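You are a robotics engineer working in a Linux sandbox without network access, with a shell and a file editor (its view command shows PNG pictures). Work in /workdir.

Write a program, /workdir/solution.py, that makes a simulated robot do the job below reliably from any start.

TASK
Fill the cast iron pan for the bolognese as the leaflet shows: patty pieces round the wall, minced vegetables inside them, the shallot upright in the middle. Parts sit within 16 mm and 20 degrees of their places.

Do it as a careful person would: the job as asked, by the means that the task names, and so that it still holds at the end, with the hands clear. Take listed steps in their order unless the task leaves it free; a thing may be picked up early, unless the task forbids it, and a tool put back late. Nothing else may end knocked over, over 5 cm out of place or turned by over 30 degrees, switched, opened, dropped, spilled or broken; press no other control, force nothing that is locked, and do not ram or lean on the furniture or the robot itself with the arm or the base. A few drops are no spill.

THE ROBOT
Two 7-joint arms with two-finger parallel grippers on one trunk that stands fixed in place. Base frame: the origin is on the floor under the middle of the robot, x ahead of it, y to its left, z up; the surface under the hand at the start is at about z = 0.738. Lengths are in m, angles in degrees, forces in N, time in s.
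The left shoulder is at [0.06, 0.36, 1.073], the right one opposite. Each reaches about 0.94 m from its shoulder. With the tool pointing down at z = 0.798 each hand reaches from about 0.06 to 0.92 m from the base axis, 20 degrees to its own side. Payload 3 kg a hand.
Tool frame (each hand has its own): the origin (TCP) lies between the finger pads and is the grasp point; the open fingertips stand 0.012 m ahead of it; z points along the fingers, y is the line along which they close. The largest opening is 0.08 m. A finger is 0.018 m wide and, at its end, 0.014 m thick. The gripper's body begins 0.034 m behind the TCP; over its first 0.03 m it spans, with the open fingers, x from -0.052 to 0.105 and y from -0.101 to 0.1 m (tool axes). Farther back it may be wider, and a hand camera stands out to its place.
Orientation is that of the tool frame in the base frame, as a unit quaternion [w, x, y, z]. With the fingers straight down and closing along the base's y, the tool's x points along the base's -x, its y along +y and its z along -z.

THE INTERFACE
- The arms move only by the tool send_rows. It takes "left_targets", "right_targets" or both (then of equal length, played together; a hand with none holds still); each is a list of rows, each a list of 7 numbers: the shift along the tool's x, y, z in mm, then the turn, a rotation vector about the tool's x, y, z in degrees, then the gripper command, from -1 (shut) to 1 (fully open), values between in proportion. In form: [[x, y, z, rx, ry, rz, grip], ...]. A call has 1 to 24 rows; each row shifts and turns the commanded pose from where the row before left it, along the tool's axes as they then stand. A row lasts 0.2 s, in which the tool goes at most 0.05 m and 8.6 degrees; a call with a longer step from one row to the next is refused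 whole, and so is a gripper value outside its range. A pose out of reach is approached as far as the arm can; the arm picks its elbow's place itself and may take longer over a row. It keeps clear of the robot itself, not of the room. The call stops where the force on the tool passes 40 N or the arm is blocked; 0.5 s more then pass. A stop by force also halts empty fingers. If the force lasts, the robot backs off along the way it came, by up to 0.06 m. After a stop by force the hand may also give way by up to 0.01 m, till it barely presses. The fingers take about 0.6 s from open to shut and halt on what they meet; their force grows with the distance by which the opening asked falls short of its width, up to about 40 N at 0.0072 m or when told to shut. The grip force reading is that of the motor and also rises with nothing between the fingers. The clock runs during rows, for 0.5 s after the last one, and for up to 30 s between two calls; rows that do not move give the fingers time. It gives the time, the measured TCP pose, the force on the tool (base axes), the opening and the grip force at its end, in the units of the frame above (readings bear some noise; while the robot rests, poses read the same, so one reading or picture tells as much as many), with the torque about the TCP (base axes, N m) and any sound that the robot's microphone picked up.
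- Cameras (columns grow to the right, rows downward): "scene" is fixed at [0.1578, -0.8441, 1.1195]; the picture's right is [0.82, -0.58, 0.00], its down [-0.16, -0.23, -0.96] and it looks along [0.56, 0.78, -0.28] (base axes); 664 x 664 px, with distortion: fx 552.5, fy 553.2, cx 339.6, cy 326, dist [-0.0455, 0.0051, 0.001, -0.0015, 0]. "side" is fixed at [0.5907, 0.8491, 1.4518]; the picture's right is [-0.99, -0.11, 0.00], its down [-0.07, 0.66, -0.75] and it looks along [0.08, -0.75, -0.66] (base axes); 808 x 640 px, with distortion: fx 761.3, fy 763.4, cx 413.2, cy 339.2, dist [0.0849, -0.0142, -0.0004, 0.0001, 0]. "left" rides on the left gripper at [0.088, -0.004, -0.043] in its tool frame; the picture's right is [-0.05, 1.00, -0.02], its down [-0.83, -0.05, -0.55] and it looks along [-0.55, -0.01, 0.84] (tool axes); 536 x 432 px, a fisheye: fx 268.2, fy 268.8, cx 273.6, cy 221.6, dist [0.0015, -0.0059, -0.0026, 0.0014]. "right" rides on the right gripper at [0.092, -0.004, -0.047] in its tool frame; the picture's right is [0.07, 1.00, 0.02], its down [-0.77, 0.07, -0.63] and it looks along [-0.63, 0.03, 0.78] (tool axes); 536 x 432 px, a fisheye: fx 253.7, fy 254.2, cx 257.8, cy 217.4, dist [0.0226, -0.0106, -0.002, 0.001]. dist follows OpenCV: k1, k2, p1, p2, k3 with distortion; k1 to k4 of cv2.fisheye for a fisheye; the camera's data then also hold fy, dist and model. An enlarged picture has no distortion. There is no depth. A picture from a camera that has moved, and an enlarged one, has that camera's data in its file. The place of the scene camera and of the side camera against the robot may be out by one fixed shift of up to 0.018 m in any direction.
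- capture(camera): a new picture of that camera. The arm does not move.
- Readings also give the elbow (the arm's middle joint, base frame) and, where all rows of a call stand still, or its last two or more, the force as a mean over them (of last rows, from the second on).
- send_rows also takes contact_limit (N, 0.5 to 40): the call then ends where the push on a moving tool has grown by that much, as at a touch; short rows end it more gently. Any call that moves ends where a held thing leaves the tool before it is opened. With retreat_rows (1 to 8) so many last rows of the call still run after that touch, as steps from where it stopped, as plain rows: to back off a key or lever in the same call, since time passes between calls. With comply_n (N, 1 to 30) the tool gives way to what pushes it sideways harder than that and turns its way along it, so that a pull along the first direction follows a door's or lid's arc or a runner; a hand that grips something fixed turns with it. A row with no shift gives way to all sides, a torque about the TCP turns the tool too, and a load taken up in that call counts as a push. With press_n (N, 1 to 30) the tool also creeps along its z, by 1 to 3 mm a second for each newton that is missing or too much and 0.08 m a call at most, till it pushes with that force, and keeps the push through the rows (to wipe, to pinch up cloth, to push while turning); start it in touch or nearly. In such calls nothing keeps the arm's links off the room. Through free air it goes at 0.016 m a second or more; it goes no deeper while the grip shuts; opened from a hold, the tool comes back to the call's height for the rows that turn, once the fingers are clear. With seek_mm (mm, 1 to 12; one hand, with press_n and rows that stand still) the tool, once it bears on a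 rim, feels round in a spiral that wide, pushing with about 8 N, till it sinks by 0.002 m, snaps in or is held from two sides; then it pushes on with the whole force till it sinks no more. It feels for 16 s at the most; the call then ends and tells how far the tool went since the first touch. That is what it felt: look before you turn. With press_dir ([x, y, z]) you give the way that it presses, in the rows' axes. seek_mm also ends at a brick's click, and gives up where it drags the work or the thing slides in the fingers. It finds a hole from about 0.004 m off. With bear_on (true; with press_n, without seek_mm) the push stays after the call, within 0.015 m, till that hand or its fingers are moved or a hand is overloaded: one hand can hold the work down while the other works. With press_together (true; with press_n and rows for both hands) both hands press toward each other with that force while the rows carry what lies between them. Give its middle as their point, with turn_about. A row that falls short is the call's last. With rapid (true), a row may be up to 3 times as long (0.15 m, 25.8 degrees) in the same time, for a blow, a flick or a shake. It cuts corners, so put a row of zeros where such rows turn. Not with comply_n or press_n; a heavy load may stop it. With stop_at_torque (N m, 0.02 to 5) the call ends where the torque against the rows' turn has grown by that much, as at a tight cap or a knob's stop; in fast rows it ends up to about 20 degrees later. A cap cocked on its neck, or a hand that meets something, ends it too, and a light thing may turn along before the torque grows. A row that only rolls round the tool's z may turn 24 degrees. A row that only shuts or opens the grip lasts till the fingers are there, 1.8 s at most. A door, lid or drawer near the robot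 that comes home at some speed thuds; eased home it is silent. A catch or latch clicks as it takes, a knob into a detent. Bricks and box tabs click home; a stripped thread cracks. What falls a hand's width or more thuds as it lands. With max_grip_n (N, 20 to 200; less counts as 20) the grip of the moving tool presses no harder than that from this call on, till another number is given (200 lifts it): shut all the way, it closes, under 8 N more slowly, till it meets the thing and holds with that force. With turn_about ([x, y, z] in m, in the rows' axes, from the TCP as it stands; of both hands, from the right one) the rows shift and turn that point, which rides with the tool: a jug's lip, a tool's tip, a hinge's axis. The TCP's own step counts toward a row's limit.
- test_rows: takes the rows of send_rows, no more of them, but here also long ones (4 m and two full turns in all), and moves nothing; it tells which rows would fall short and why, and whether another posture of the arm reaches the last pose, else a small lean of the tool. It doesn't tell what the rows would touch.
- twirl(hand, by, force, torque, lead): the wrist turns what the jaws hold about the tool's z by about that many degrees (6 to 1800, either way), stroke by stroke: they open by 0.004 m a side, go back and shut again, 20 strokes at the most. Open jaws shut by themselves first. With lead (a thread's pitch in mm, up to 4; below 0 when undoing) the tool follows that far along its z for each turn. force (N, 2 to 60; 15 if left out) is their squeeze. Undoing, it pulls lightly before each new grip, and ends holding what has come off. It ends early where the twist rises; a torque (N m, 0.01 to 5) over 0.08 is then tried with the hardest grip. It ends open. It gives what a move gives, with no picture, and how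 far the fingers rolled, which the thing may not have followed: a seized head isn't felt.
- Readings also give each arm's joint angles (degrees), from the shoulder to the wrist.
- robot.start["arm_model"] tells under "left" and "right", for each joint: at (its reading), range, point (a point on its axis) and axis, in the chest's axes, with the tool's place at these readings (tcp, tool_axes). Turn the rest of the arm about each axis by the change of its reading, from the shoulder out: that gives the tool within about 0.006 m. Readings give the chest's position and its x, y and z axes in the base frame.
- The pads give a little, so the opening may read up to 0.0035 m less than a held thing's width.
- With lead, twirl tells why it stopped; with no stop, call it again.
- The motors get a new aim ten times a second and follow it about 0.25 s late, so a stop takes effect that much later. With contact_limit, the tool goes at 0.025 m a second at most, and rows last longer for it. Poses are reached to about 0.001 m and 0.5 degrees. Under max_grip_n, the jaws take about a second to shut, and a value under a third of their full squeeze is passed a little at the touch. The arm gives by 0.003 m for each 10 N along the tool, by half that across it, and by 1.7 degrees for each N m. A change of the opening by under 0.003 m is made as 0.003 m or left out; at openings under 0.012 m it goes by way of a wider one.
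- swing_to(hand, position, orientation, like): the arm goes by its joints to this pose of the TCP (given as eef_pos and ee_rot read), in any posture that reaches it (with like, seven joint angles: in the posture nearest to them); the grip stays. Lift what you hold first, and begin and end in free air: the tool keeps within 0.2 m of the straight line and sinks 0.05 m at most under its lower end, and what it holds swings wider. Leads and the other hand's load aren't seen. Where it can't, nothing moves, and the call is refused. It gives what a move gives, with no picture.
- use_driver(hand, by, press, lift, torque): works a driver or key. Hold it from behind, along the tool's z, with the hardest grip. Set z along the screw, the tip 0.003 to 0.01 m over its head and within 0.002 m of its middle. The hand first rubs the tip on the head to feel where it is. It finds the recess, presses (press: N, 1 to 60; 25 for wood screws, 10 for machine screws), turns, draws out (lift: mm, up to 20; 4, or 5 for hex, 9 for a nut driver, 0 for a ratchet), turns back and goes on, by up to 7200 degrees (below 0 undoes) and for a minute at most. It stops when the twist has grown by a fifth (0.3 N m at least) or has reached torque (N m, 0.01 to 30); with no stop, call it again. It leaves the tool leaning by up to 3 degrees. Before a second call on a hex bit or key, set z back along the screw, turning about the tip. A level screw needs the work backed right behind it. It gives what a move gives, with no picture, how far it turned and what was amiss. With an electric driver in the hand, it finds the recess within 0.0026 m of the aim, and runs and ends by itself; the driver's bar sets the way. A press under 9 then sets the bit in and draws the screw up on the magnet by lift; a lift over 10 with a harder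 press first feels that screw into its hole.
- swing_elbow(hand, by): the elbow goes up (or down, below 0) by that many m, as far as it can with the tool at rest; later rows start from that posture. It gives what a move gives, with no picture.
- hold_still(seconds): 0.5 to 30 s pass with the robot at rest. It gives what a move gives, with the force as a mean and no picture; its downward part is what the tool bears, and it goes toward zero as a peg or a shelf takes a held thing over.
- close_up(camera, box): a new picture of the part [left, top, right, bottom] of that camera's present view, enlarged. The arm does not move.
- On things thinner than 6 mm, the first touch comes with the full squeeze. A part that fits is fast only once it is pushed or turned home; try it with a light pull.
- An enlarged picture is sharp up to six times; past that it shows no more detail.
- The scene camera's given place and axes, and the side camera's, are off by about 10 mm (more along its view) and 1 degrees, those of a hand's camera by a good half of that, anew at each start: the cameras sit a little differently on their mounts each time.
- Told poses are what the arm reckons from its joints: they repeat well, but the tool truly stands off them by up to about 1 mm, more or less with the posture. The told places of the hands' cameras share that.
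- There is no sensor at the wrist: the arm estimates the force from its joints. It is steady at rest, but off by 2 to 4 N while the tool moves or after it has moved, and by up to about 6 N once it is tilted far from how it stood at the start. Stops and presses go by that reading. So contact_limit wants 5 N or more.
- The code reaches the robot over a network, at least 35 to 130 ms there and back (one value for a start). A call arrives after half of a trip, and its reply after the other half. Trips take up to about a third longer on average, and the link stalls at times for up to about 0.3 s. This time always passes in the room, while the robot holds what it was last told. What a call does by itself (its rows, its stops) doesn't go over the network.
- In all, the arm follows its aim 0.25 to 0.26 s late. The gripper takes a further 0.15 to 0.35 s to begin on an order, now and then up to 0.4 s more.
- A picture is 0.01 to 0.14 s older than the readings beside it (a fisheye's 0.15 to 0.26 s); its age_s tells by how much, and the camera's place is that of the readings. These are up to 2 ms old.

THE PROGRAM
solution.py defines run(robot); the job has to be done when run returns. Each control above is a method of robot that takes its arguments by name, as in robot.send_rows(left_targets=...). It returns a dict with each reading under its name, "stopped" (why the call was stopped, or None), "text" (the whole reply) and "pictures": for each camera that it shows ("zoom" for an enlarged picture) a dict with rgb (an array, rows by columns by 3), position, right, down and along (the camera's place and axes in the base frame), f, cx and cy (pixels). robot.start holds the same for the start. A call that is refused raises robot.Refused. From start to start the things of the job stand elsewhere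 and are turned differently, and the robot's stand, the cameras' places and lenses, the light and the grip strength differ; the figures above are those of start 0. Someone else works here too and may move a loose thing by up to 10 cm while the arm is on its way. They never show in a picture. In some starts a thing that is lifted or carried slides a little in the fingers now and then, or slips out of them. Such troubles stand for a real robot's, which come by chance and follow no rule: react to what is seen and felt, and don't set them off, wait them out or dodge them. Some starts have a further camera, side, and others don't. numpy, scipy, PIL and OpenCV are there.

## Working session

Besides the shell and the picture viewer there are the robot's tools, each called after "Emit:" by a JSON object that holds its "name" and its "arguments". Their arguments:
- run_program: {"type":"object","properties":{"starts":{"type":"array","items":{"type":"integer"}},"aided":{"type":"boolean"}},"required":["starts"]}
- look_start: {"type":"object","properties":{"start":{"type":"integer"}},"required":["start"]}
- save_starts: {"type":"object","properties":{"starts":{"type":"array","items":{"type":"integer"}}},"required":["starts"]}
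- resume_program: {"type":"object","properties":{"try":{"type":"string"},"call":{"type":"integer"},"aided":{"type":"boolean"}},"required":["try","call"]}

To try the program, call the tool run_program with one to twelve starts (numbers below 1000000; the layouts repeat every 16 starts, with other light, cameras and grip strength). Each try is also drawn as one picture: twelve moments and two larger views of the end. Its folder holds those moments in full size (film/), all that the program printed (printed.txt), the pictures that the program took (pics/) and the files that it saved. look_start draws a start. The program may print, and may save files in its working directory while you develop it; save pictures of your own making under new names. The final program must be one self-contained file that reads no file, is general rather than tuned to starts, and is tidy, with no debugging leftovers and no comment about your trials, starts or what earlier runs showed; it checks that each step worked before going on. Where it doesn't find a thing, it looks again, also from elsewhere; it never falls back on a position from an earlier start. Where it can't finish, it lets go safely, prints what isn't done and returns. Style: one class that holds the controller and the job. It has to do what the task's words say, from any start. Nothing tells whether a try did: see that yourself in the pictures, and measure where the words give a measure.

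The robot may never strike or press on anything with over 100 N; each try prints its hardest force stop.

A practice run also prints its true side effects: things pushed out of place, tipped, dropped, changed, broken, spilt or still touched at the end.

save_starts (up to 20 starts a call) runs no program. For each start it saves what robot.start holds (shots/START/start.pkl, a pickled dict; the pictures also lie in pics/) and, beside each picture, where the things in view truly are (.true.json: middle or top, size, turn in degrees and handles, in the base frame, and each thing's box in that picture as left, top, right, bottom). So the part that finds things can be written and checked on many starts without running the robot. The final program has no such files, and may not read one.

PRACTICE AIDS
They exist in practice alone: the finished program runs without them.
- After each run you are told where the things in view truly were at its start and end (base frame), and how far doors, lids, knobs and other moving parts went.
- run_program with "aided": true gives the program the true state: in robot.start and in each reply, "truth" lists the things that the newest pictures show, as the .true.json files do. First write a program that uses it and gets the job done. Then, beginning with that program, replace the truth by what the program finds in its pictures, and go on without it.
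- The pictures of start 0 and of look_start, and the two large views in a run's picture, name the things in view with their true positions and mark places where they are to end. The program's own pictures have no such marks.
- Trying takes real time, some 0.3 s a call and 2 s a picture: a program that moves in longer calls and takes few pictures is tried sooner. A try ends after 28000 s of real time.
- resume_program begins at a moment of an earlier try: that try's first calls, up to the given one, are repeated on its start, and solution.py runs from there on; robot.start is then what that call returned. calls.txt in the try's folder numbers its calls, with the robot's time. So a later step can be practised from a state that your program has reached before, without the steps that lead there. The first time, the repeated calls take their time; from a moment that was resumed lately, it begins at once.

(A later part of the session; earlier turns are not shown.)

View /workdir/tmp/a.png

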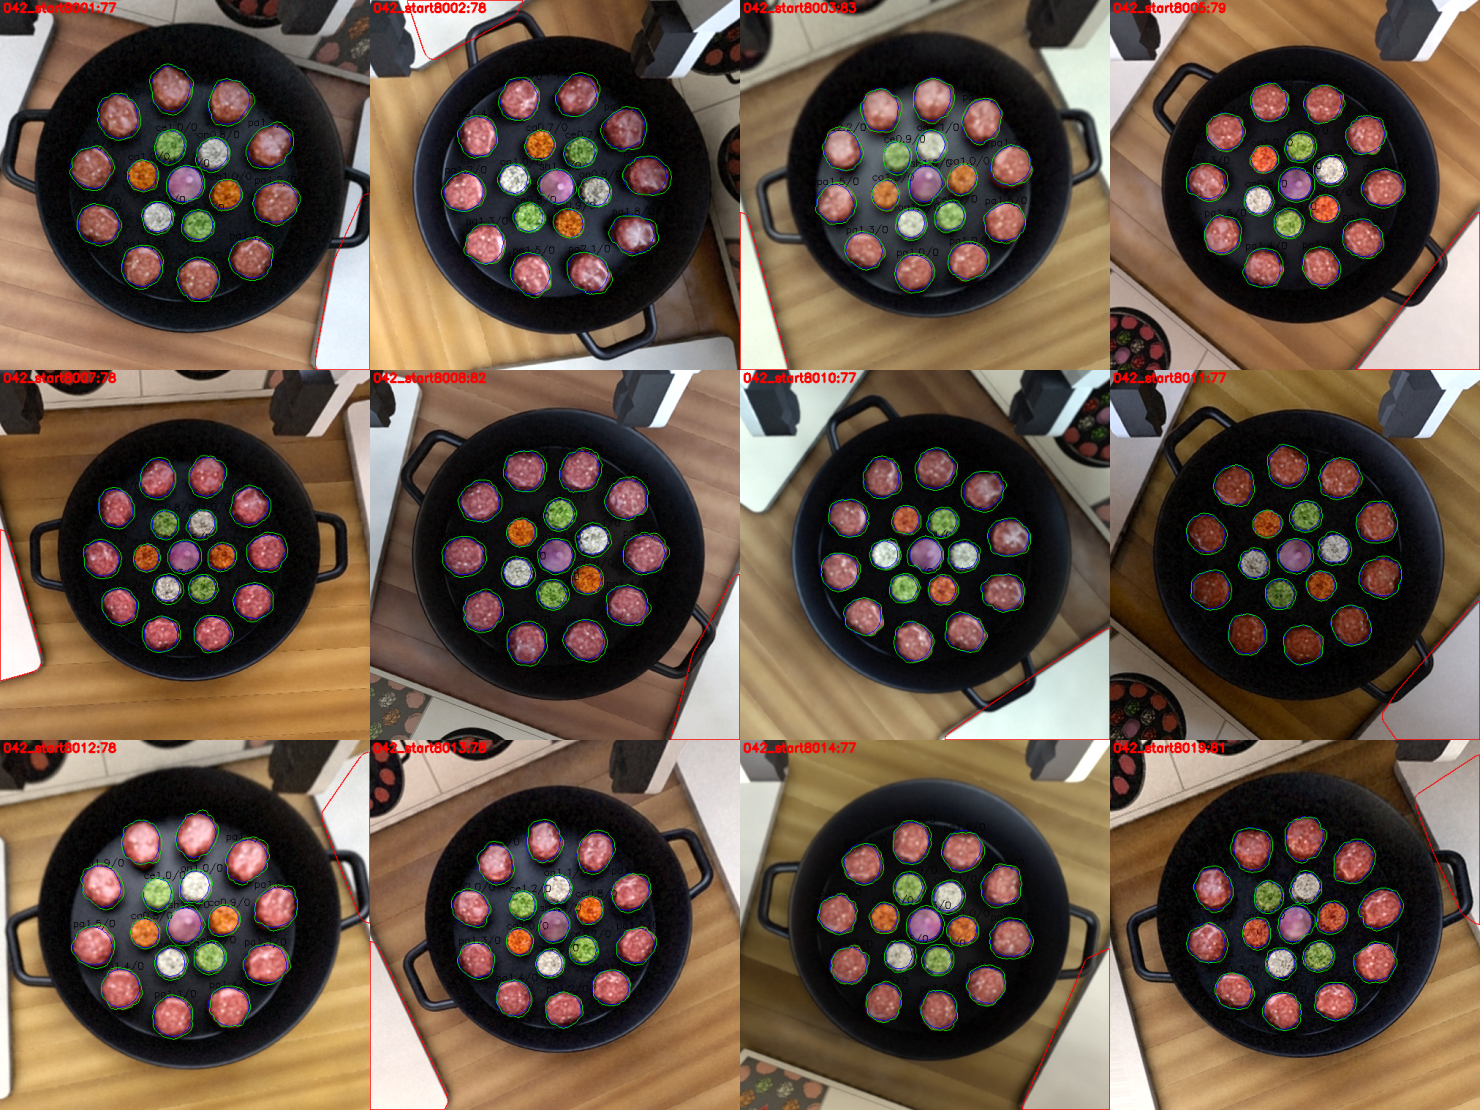

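```bash
cd /workdir; sed -n 1,500p solution.py
```

```text
"""Fill the cast iron pan as the leaflet shows.

The hand cameras find the pan, the leaflet and the food in stereo pairs. Each piece is taken
with a light pinch, set down on its place and looked at again. Lengths are in m and angles in
degrees, unless a name says otherwise.
"""
from collections import Counter
from itertools import product
from types import SimpleNamespace

import cv2
import numpy as np
from scipy.ndimage import gaussian_filter
from scipy.optimize import least_squares, linear_sum_assignment
from scipy.spatial import ConvexHull
from scipy.spatial.transform import Rotation

UP = np.array([0.0, 0.0, 1.0])
FLAT = np.array([1.0, 1.0, 0.0])
SIDE = {"right": -1, "left": 1}
SHOULDER = {hand: np.array([0.06, 0.36 * side, 1.073]) for hand, side in SIDE.items()}

# Boxes in the tool frame as (low corner, high corner); a finger's y counts from its pad.
FINGER = np.array([[(-0.009, 0, -0.007), (0.009, 0.014, 0.0125)],
                   [(-0.0105, 0, -0.016), (0.0105, 0.021, -0.011)],
                   [(-0.0105, 0, -0.037), (0.0105, 0.026, -0.02)]])
PALM = np.array([[(-0.019, -0.101, -0.06), (0.019, 0.101, -0.0365)],
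                 [(-0.027, -0.101, -0.11), (0.027, 0.101, -0.08)],
                 [(-0.052, -0.025, -0.082), (-0.026, 0.025, -0.046)],
                 [(0.07, -0.016, -0.066), (0.098, 0.016, -0.047)],
                 [(0.03, -0.016, -0.09), (0.113, 0.016, -0.066)],
                 [(-0.045, -0.045, -0.3), (0.045, 0.045, -0.12)]])
# The wrist's motor, from the end of the arm: ahead, to the right and along the tool.
WRIST = np.array([(-0.14, -0.06, -0.05), (-0.04, 0.13, 0.05)])

# The leaflet's steps: kind, distance from the middle in pan radii, angle from a handle.
STEPS = (
    [("patty", 0.705, angle) for angle in range(0, 360, 72)],
    [("patty", 0.705, angle) for angle in range(36, 360, 72)],
    [(kind, 0.315, 60 * i) for i, kind in enumerate(("carrot", "celery", "onion") * 2)],
    [("shallot", 0.0, 0)],
)

# Outlines of the food about its upright axis: (radius, height) in pan radii.
DRUM = np.array([(0, -1), (0.85, -1), (1, -0.6), (1, 0.6), (0.85, 1), (0, 1)])
BULB = np.array([(0, -1), (0.62, -1), (0.96, -0.62), (1, 0.13), (0.92, 0.29), (0.17, 1), (0, 1)])
OUTLINES = {"patty": DRUM * (0.143, 0.082), "shallot": BULB * (0.1215, 0.17),
            **dict.fromkeys(("carrot", "celery", "onion"), DRUM * (0.107, 0.075))}

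# Hue range and saturation range of the food in log chromaticity, against the white boards.
COLOURS = {"patty": ((-40, 17), (0.36, 1.25)), "shallot": ((10, 60), (0.3, 2.0)),
           "carrot": ((-78, -13), (1.0, 4.0)), "celery": ((-130, -88), (0.5, 4.0)),
           "onion": ((-180, 180), (0.0, 0.28))}

# Ways to hold a piece: the hand's lean from its axis, its roll (90 takes it by the faces), the
# TCP's height over its middle, how far back along the fingers the TCP stays to gain reach or
# room, and how much worse than the best this is.
LEANS, REACHING = range(-36, 67, 6), (-36, -30, -24, *range(24, 79, 6))
GRASPS = [(lean, 0, rise, short, cost + (lean / 25) ** 2)
          for leans, rise, short, cost in (
              (LEANS, 0.006, 0, 0), (LEANS, 0.0095, 0, 0.8), (LEANS, 0.0125, 0, 6),
              (REACHING, 0.006, 0.012, 3), (REACHING, 0.0095, 0.012, 5),
              ((72, 78), 0.002, 0.016, 8), ((72, 78), 0.002, 0.019, 16))
          for lean in leans] + [(90, roll, 0, 0.009, 0) for roll in (-90, 90)]

LYING_SLOPE = 0.18      # of the shallot's axis when it lies on its side
RIM_HEIGHT = 0.414      # in pan radii
RIM_BEVEL = 0.0017
PAN_BOTTOM = 0.005
BOARD_TOP = 0.010
CRUISE = 0.11           # least height of a travelling TCP over the table
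JAW_STEP = 0.003        # the jaws' smallest move
PINCH = 1.15            # N; carries a piece and is far from denting it
TOUCH = 0.33            # N; more than empty jaws read on average
NEAR, FAR = 0.16, 0.28  # camera distances for one piece and for many


class Record(SimpleNamespace):
    """Named values; a record equals only itself."""
    __eq__, __hash__ = object.__eq__, object.__hash__

    def but(self, **changes):
        return Record(**{**vars(self), **changes})


class Setback(Exception):
    """A step did not work out."""


class PanMoved(Setback):
    """The pan has to be found anew."""


# A picture that the arithmetic cannot make sense of is a setback like any other.
TROUBLES = (Setback, ValueError, IndexError, RuntimeError, cv2.error)


def unit(v):
    return v / np.linalg.norm(v, axis=-1, keepdims=True)


def heading(angle):
    """Level unit vectors at these angles from the base's x."""
    angle = np.radians(angle)
    return np.stack([np.cos(angle), np.sin(angle), np.zeros_like(angle)], -1)


def bearing(v):
    return np.degrees(np.arctan2(v[..., 1], v[..., 0]))


def wrapped(angle):
    return (angle + 180) % 360 - 180


def apart(a, b):
    """Distance as seen from above."""
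    return np.sqrt((a[..., 0] - b[..., 0]) ** 2 + (a[..., 1] - b[..., 1]) ** 2)


def dot(a, b):
    return (a * b).sum(-1)


def tilt(axis):
    return np.degrees(np.arccos(np.clip(axis[..., 2], -1, 1)))


def tilting(axis):
    """Rotation vector that takes the vertical to this axis."""
    return heading(bearing(axis) + 90) * np.radians(tilt(axis))[..., None]


def yawing(angle):
    return Rotation.from_rotvec(np.multiply.outer(angle, UP), degrees=True)


def attitude(yaw, lean, roll=0):
    """Fingers down, rolled, leant forward (camera up), then turned about the vertical."""
    angles = np.stack(np.broadcast_arrays(yaw, 180 + lean, roll), -1)
    return Rotation.from_euler("ZYZ", angles, degrees=True)


def box_edges(low, high, spacing):
    """Points along the edges of a box."""
    axes = [np.linspace(a, b, round((b - a) / spacing + 1.5)) for a, b in zip(low, high)]
    grid = np.stack(np.meshgrid(*axes), -1).reshape(-1, 3)
    return grid[((grid == low) | (grid == high)).sum(1) >= 2]


def outside(*gaps):
    """Distance from a block, given how far beyond each of its faces; below 0 inside."""
    gaps = np.stack(gaps)
    return np.sqrt((np.maximum(gaps, 0) ** 2).sum(0)) + np.minimum(gaps.max(0), 0)


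def penalty(value, easy, limit):
    """A cost that grows from the easy value to the limit and is endless past it."""
    share = np.maximum((value - easy) / (limit - easy), 0)
    return np.where(share > 1, np.inf, 8 * share ** 2)


def blur(image, sigma):
    return cv2.GaussianBlur(image.astype(np.float32), (0, 0), sigma)


def grown(mask, pixels):
    """The mask widened by so many pixels, or narrowed if they are below 0."""
    disc = cv2.getStructuringElement(cv2.MORPH_ELLIPSE, (2 * round(abs(pixels)) + 1,) * 2)
    return (cv2.dilate if pixels > 0 else cv2.erode)(mask.astype(np.uint8), disc) > 0


class PanFiller:
    """The controller of both arms and the job."""

    def __init__(self, robot):
        self.robot = robot
        self.state = robot.start
        self.grip = dict.fromkeys(SIDE, 1.0)
        self.parked = dict.fromkeys(SIDE, False)
        self.camera = {hand: self.camera_on_tool(hand) for hand in SIDE}
        self.mount_error = {hand: np.zeros(6) for hand in SIDE}
        self.white = {}
        self.table = 0.738
        self.pan = self.leaflet = self.board = None
        self.pieces = []
        self.fresh = []
        self.glimpses = []
        self.missed_at = []
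        self.last_spot = None
        self.leeway = 0.009
        self.unfound = 0
        self.setbacks = 0
        self.chance = np.random.default_rng(0)

    # ---------------------------------------------------------------- arms

    def pose(self, hand):
        w, *xyz = self.state[f"{hand}_ee_rot"]
        return np.array(self.state[f"{hand}_eef_pos"]), Rotation.from_quat([*xyz, w])

    def opening(self, hand):
        return self.state[f"{hand}_gripper_width"]

    @staticmethod
    def to_polar(hand, position, rotation):
        """Poses as radius, bearing and height from the shoulder, two tilts and the twist."""
        angle = bearing(position - SHOULDER[hand])
        local = yawing(-angle) * rotation
        swing = tilting(-local.apply(UP))
        twist = bearing((Rotation.from_rotvec(-swing) * local).apply([-1, 0, 0]))
        return np.stack([apart(position, SHOULDER[hand]), angle, position[..., 2], swing[..., 0],
                         swing[..., 1], wrapped(twist + 45 * SIDE[hand])], -1)

    @staticmethod
    def from_polar(hand, polar):
        radius, angle, height, *swing, twist = polar.T
        position = SHOULDER[hand] * FLAT + heading(angle) * radius[:, None] + UP * height[:, None]
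        swing = Rotation.from_rotvec(np.stack([*swing, 0 * twist], -1))
        return position, yawing(angle) * swing * attitude(twist - 45 * SIDE[hand], 0)

    def twist(self, hand):
        return self.to_polar(hand, *self.pose(hand))[5]

    @staticmethod
    def posture(hand, position, rotation):
        """Distance from shoulder to wrist, the wrist's bend and its roll, with the elbow up."""
        upper, fore = 0.3266, 0.3928
        x, y, z = np.moveaxis(rotation.as_matrix(), -1, 0)
        forearm = flange = position - 0.207 * z - SHOULDER[hand]
        for _ in range(3):
            offset = unit(forearm - dot(forearm, z)[..., None] * z)
            wrist = flange - 0.088 * offset
            span = np.linalg.norm(wrist, axis=-1)
            cosine = np.minimum((span ** 2 + fore ** 2 - upper ** 2) / (2 * span * fore), 1)
            slope = (np.arcsin(wrist[..., 2] / span) - np.arccos(cosine) - 0.2116)[..., None]
            forearm = np.cos(slope) * heading(bearing(wrist)) + np.sin(slope) * UP
        bend = np.arccos(dot(forearm, z)) * np.sign(dot(offset, wrist * FLAT))
        roll = np.degrees(np.arctan2(-dot(offset, y), -dot(offset, x)))
        return span, np.degrees(bend), wrapped(roll + 45 * SIDE[hand])

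    def path(self, hand, corners, stride=0.045):
        """Poses a row apart along these polar corners."""
        polar = [corners[:1]]
        for start, end in zip(corners, corners[1:]):
            position, rotation = self.from_polar(hand, np.linspace(start, end, 11))
            shift = np.linalg.norm(np.diff(position, axis=0), axis=1).max() / stride
            turn = np.degrees((rotation[:-1].inv() * rotation[1:]).magnitude().max()) / 8
            polar.append(np.linspace(start, end, int(10 * max(shift, turn) + 1.999))[1:])
        return self.from_polar(hand, np.vstack([*polar, corners[-1], corners[-1]]))

    def order(self, control, **arguments):
        try:
            self.state = control(**arguments)
        except self.robot.Refused as refusal:
            raise Setback(f"a move was refused: {refusal}") from refusal

    def send(self, hand, steps, **options):
        """Play these steps with the present grip; tells why the arm stopped, if it did."""
        rows = [[*map(float, step), self.grip[hand]] for step in steps]
        for first in range(0, len(rows), 24):
            self.order(self.robot.send_rows, **{f"{hand}_targets": rows[first:first + 24]},
                       **options)
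            if self.state["stopped"]:
                break
        return self.state["stopped"]

    def follow(self, hand, position, rotation, **options):
        back = rotation[:-1].inv()
        return self.send(hand, np.c_[1000 * back.apply(np.diff(position, axis=0)),
                                     (back * rotation[1:]).as_rotvec(degrees=True)], **options)

    def move(self, hand, position, rotation, stride=0.045, **options):
        corners = [self.to_polar(hand, *pose) for pose in (self.pose(hand), (position, rotation))]
        return self.follow(hand, *self.path(hand, np.array(corners), stride), **options)

    def creep(self, hand, position, rotation, stride=0.004):
        """Move slowly and stop at a touch; tells how far short of the goal the hand is."""
        self.move(hand, position, rotation, stride, contact_limit=6)
        return self.shortfall(hand, position)

    def shortfall(self, hand, position):
        return np.linalg.norm(self.pose(hand)[0] - position)

    def route(self, hand, goal):
        """A path up, over and down, drawn in as far as the room and the wrist call for."""
        ends = np.array([self.to_polar(hand, *self.pose(hand)), goal])
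        lifted = ends.copy()
        lifted[:, 2] = np.maximum(ends[:, 2], self.table + CRUISE)
        routes = []
        for radius in (1.0, 0.78, 0.72, 0.66, 0.6, 0.54):
            for kept_tilt in (1.0, 0.5, 0.0):
                inner = lifted * (1, 1, 1, kept_tilt, kept_tilt, 1)
                inner[:, 0] = np.minimum(inner[:, 0], radius)
                poses = self.path(hand, np.array([ends[0], lifted[0], *inner, lifted[1], ends[1]]))
                span, bend, roll = self.posture(hand, *poses)
                faults = [(span.max() - 0.705) / 0.005, (25 - bend.min()) / 4,
                          (abs(roll).max() - 160) / 4]
                if self.leaflet:
                    room = self.off_room(self.hand_points(hand, *poses, self.opening(hand)))
                    if room.min() < min(room[0].min() - 0.002, 0):
                        continue
                    faults.append((0.025 - room.min()) / 0.005)
                routes.append((np.maximum(faults, 0).sum() + len(span) / 30, poses))
        if not routes:
            raise Setback(f"the {hand} hand has no clear way")
        return min(routes, key=lambda route: route[0])[1]

    def travel(self, hand, position, rotation, tolerance=0.02):
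        """Go to a pose in free air, with the other arm out of the way."""
        for other in SIDE:
            if other != hand:
                self.park(other)
        self.parked[hand] = False
        if self.shortfall(hand, position) > 0.2:
            self.mend_posture(hand)
        stop = self.follow(hand, *self.route(hand, self.to_polar(hand, position, rotation)))
        if not stop and self.shortfall(hand, position) > tolerance:
            stop = self.move(hand, position, rotation)
        if stop or self.shortfall(hand, position) > tolerance:
            raise Setback(f"the {hand} hand did not get there: {stop or 'out of reach'}")

    def mend_posture(self, hand):
        """Bring an elbow that has drifted aside back up, and unwind a twisted shoulder."""
        sideways = heading(bearing(self.pose(hand)[0] - SHOULDER[hand]) + 90)
        elbow = self.state[f"{hand}_elbow"] - SHOULDER[hand]
        if abs(elbow @ sideways) > 0.4 * elbow[2] + 0.01:
            self.order(self.robot.swing_elbow, hand=hand, by=0.15)
        if abs(self.state[f"{hand}_joint angles"][2]) > 95:
            self.withdraw(hand, 0.5, 0, 1.05)
            self.order(self.robot.swing_to, hand=hand, position=self.state[f"{hand}_eef_pos"],
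                       orientation=self.state[f"{hand}_ee_rot"],
                       like=[0, 0, 0, 130, 0, 50, self.state[f"{hand}_joint angles"][6]])

    def withdraw(self, hand, radius, angle, height):
        """Go to a place in free air with the fingers down."""
        goal = (radius, angle * SIDE[hand], height, 0, 0, self.twist(hand))
        if self.follow(hand, *self.route(hand, goal)):
            raise Setback(f"the {hand} hand was stopped on its way back")

    def park(self, hand):
        """Wait high up and drawn in, where the other hand never works."""
        if not self.parked[hand]:
            self.mend_posture(hand)
            self.withdraw(hand, 0.39, 23, 1.0)
            self.parked[hand] = True

    def wait(self, seconds):
        self.order(self.robot.hold_still, seconds=seconds)

    def set_opening(self, hand, width):
        self.grip[hand] = float(min(width / 0.04 - 1, 1))
        if self.send(hand, np.zeros((1, 6))):
            self.wait(1.0)

    def squeeze(self, hand, readings):
        """Mean grip force over the present reading and further ones."""
        forces = [self.state[f"{hand}_finger_force"]]
        while len(forces) < readings:
            self.wait(0.5)
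            forces.append(self.state[f"{hand}_finger_force"])
        return np.mean(forces)

    def holding(self, hand):
        return self.squeeze(hand, 1) > PINCH or self.squeeze(hand, 6) > TOUCH

    def step_in(self, hand):
        """Close the jaws by their smallest move.

        An order for about two thirds of a step is carried out as a whole one. The opening asked
        thus stays above the one reached, and the jaws do not bear down on the soft food.
        """
        before = self.opening(hand)
        for share in (0.685, 0.78, 0.87):
            self.set_opening(hand, before - share * JAW_STEP)
            if self.opening(hand) < before - 0.001 or self.squeeze(hand, 1) > PINCH:
                break

    def pinch(self, hand, width):
        """Close to about this width, then little by little until a light force is felt.

        The more a piece yields, the less force is taken to be enough.
        """
        aim, enough = width, PINCH
        while aim > width - 0.0065:
            for _ in range(round((self.opening(hand) - aim) / JAW_STEP)):
                self.step_in(hand)
                if self.squeeze(hand, 1) > PINCH:
                    break
            felt = self.squeeze(hand, 4)
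            if felt > enough:
                return True
            enough *= 0.72 if felt > TOUCH else 1
            aim = min(aim - 0.0002, self.opening(hand) - (0.0009 if felt > TOUCH else 0.0015))
            self.set_opening(hand, aim + JAW_STEP + 0.004)
            self.set_opening(hand, aim + JAW_STEP)
        return False

    # ---------------------------------------------------------------- pictures

    @staticmethod
    def remounted(view, error):
        """The view with its camera shifted and turned on its bracket."""
        axes = Rotation.from_rotvec(error[3:]).as_matrix() @ view.axes
        return view.but(eye=view.eye + error[:3] @ view.axes, axes=axes)

    @staticmethod
    def as_view(picture):
        return Record(
            rgb=picture["rgb"].astype(np.float32), eye=np.array(picture["position"]),
            axes=np.array([picture[key] for key in ("right", "down", "along")]),
            focal=np.array([picture["f"], picture.get("fy", picture["f"])]),
            middle=np.array([picture["cx"], picture["cy"]]),
            fisheye=picture["dist"] if picture.get("model") == "fisheye" else None)

    @staticmethod
    def project(view, points):
        local = (points - view.eye) @ view.axes.T
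        slope = local[..., :2] / np.maximum(local[..., 2:], 1e-3)
        if view.fisheye is not None:
            radius = np.linalg.norm(slope, axis=-1, keepdims=True) + 1e-9
            angle = np.arctan(radius)
            slope = slope * angle * np.polyval([*view.fisheye[::-1], 1], angle ** 2) / radius
        return np.clip(slope * view.focal + view.middle, -5000, 5000).astype(np.float32)

    def camera_on_tool(self, hand):
        """A hand's camera with its place and axes in the tool frame."""
        camera = self.as_view(self.robot.start["pictures"][hand])
        position, rotation = self.pose(hand)
        camera.eye = rotation.inv().apply(camera.eye - position)
        camera.axes = rotation.inv().apply(camera.axes)
        return camera

    def hand_view(self, hand, picture, finger_margin):
        """A hand camera's picture, with a mask of what the lens and the fingers leave free."""
        view = self.remounted(self.as_view(picture), self.mount_error[hand])
        view.free = np.ones(view.rgb.shape[:2], np.uint8)
        if view.fisheye is not None:
            rows, columns = np.indices(view.free.shape) - view.middle[::-1, None, None]
            view.free[np.hypot(rows, columns) > 0.51 * view.free.shape[1]] = 0
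        position, rotation = self.pose(hand)
        for low, high in FINGER + (0, self.opening(hand) / 2, 0):
            box = np.where(list(np.ndindex(2, 2, 2)), low - finger_margin, high + finger_margin)
            for corners in (box, box * (1, -1, 1)):
                pixels = self.project(view, position + rotation.apply(corners)).astype(np.int32)
                cv2.fillConvexPoly(view.free, cv2.convexHull(pixels), 0)
        return view

    def capture(self, hand):
        margin = 0.004 if self.mount_error[hand].any() else 0.012
        return self.hand_view(hand, self.robot.capture(camera=hand)["pictures"][hand], margin)

    def close_up(self, hand, spot, half_angle):
        position, rotation = self.pose(hand)
        camera = self.remounted(self.camera[hand], self.mount_error[hand])
        half = int(camera.focal[0] * np.radians(half_angle))
        middle = self.project(camera, rotation.inv().apply(spot - position)).astype(int)
        middle = np.clip(middle, half, np.array(camera.rgb.shape[1::-1]) - half)
        reply = self.robot.close_up(camera=hand, box=np.r_[middle - half, middle + half].tolist())
        return self.hand_view(hand, reply["pictures"]["zoom"], 0.002)

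    def plan_view(self, view, middle, half, step, angle=0.0, normal=UP):
        """The picture redrawn on a square in space, its columns running along that angle."""
        axes = np.array([heading(angle), np.cross(normal, heading(angle))])
        ticks = np.arange(-half, half, step)
        points = middle + ticks[None, :, None] * axes[0] + ticks[:, None, None] * axes[1]
        pixels = self.project(view, points)
        rgb = cv2.remap(view.rgb, pixels, None, cv2.INTER_LINEAR, borderMode=cv2.BORDER_REPLICATE)
        seen = cv2.remap(view.free, pixels, None, cv2.INTER_NEAREST) > 0
        return Record(rgb=rgb, seen=seen, points=points, axes=axes, normal=normal, step=step,
                      eye=view.eye)

    @staticmethod
    def on_plan(plan, points):
        """Where these points show in a plan view, in its pixels."""
        corner, normal, rays = plan.points[0, 0], plan.normal, points - plan.eye
        hits = plan.eye + rays * ((corner - plan.eye) @ normal / (rays @ normal))[..., None]
        return (hits - corner) @ plan.axes.T / plan.step

    @staticmethod
    def detail(plan, widest):
        """Fine structure of a plan view, free of its brightness."""
        grey = np.log(plan.rgb.mean(-1) + 0.15 * plan.rgb.mean() + 2)
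        return np.clip(128 + 160 * (blur(grey, 0.7) - blur(grey, widest)), 0, 255).astype(np.uint8)

    @staticmethod
    def chroma(rgb):
        level = np.log(rgb + 0.02 * rgb.max(-1, keepdims=True) + 1)
        return level[..., [0, 2]] - level[..., [1]]

    def white_of(self, plans):
        """The colour that a white board has in these plan views of it."""
        pixels = np.vstack([plan.rgb[plan.seen] for plan in plans])
        pixels = pixels[pixels.sum(1) >= np.median(pixels.sum(1))]
        blueness = self.chroma(pixels) @ (-1, 1)
        white = np.median(pixels[blueness >= np.percentile(blueness, 70)], axis=0)
        return white / white.mean()

    def matches(self, first, second):
        """The same corners in two plan views, as points on their plane."""
```

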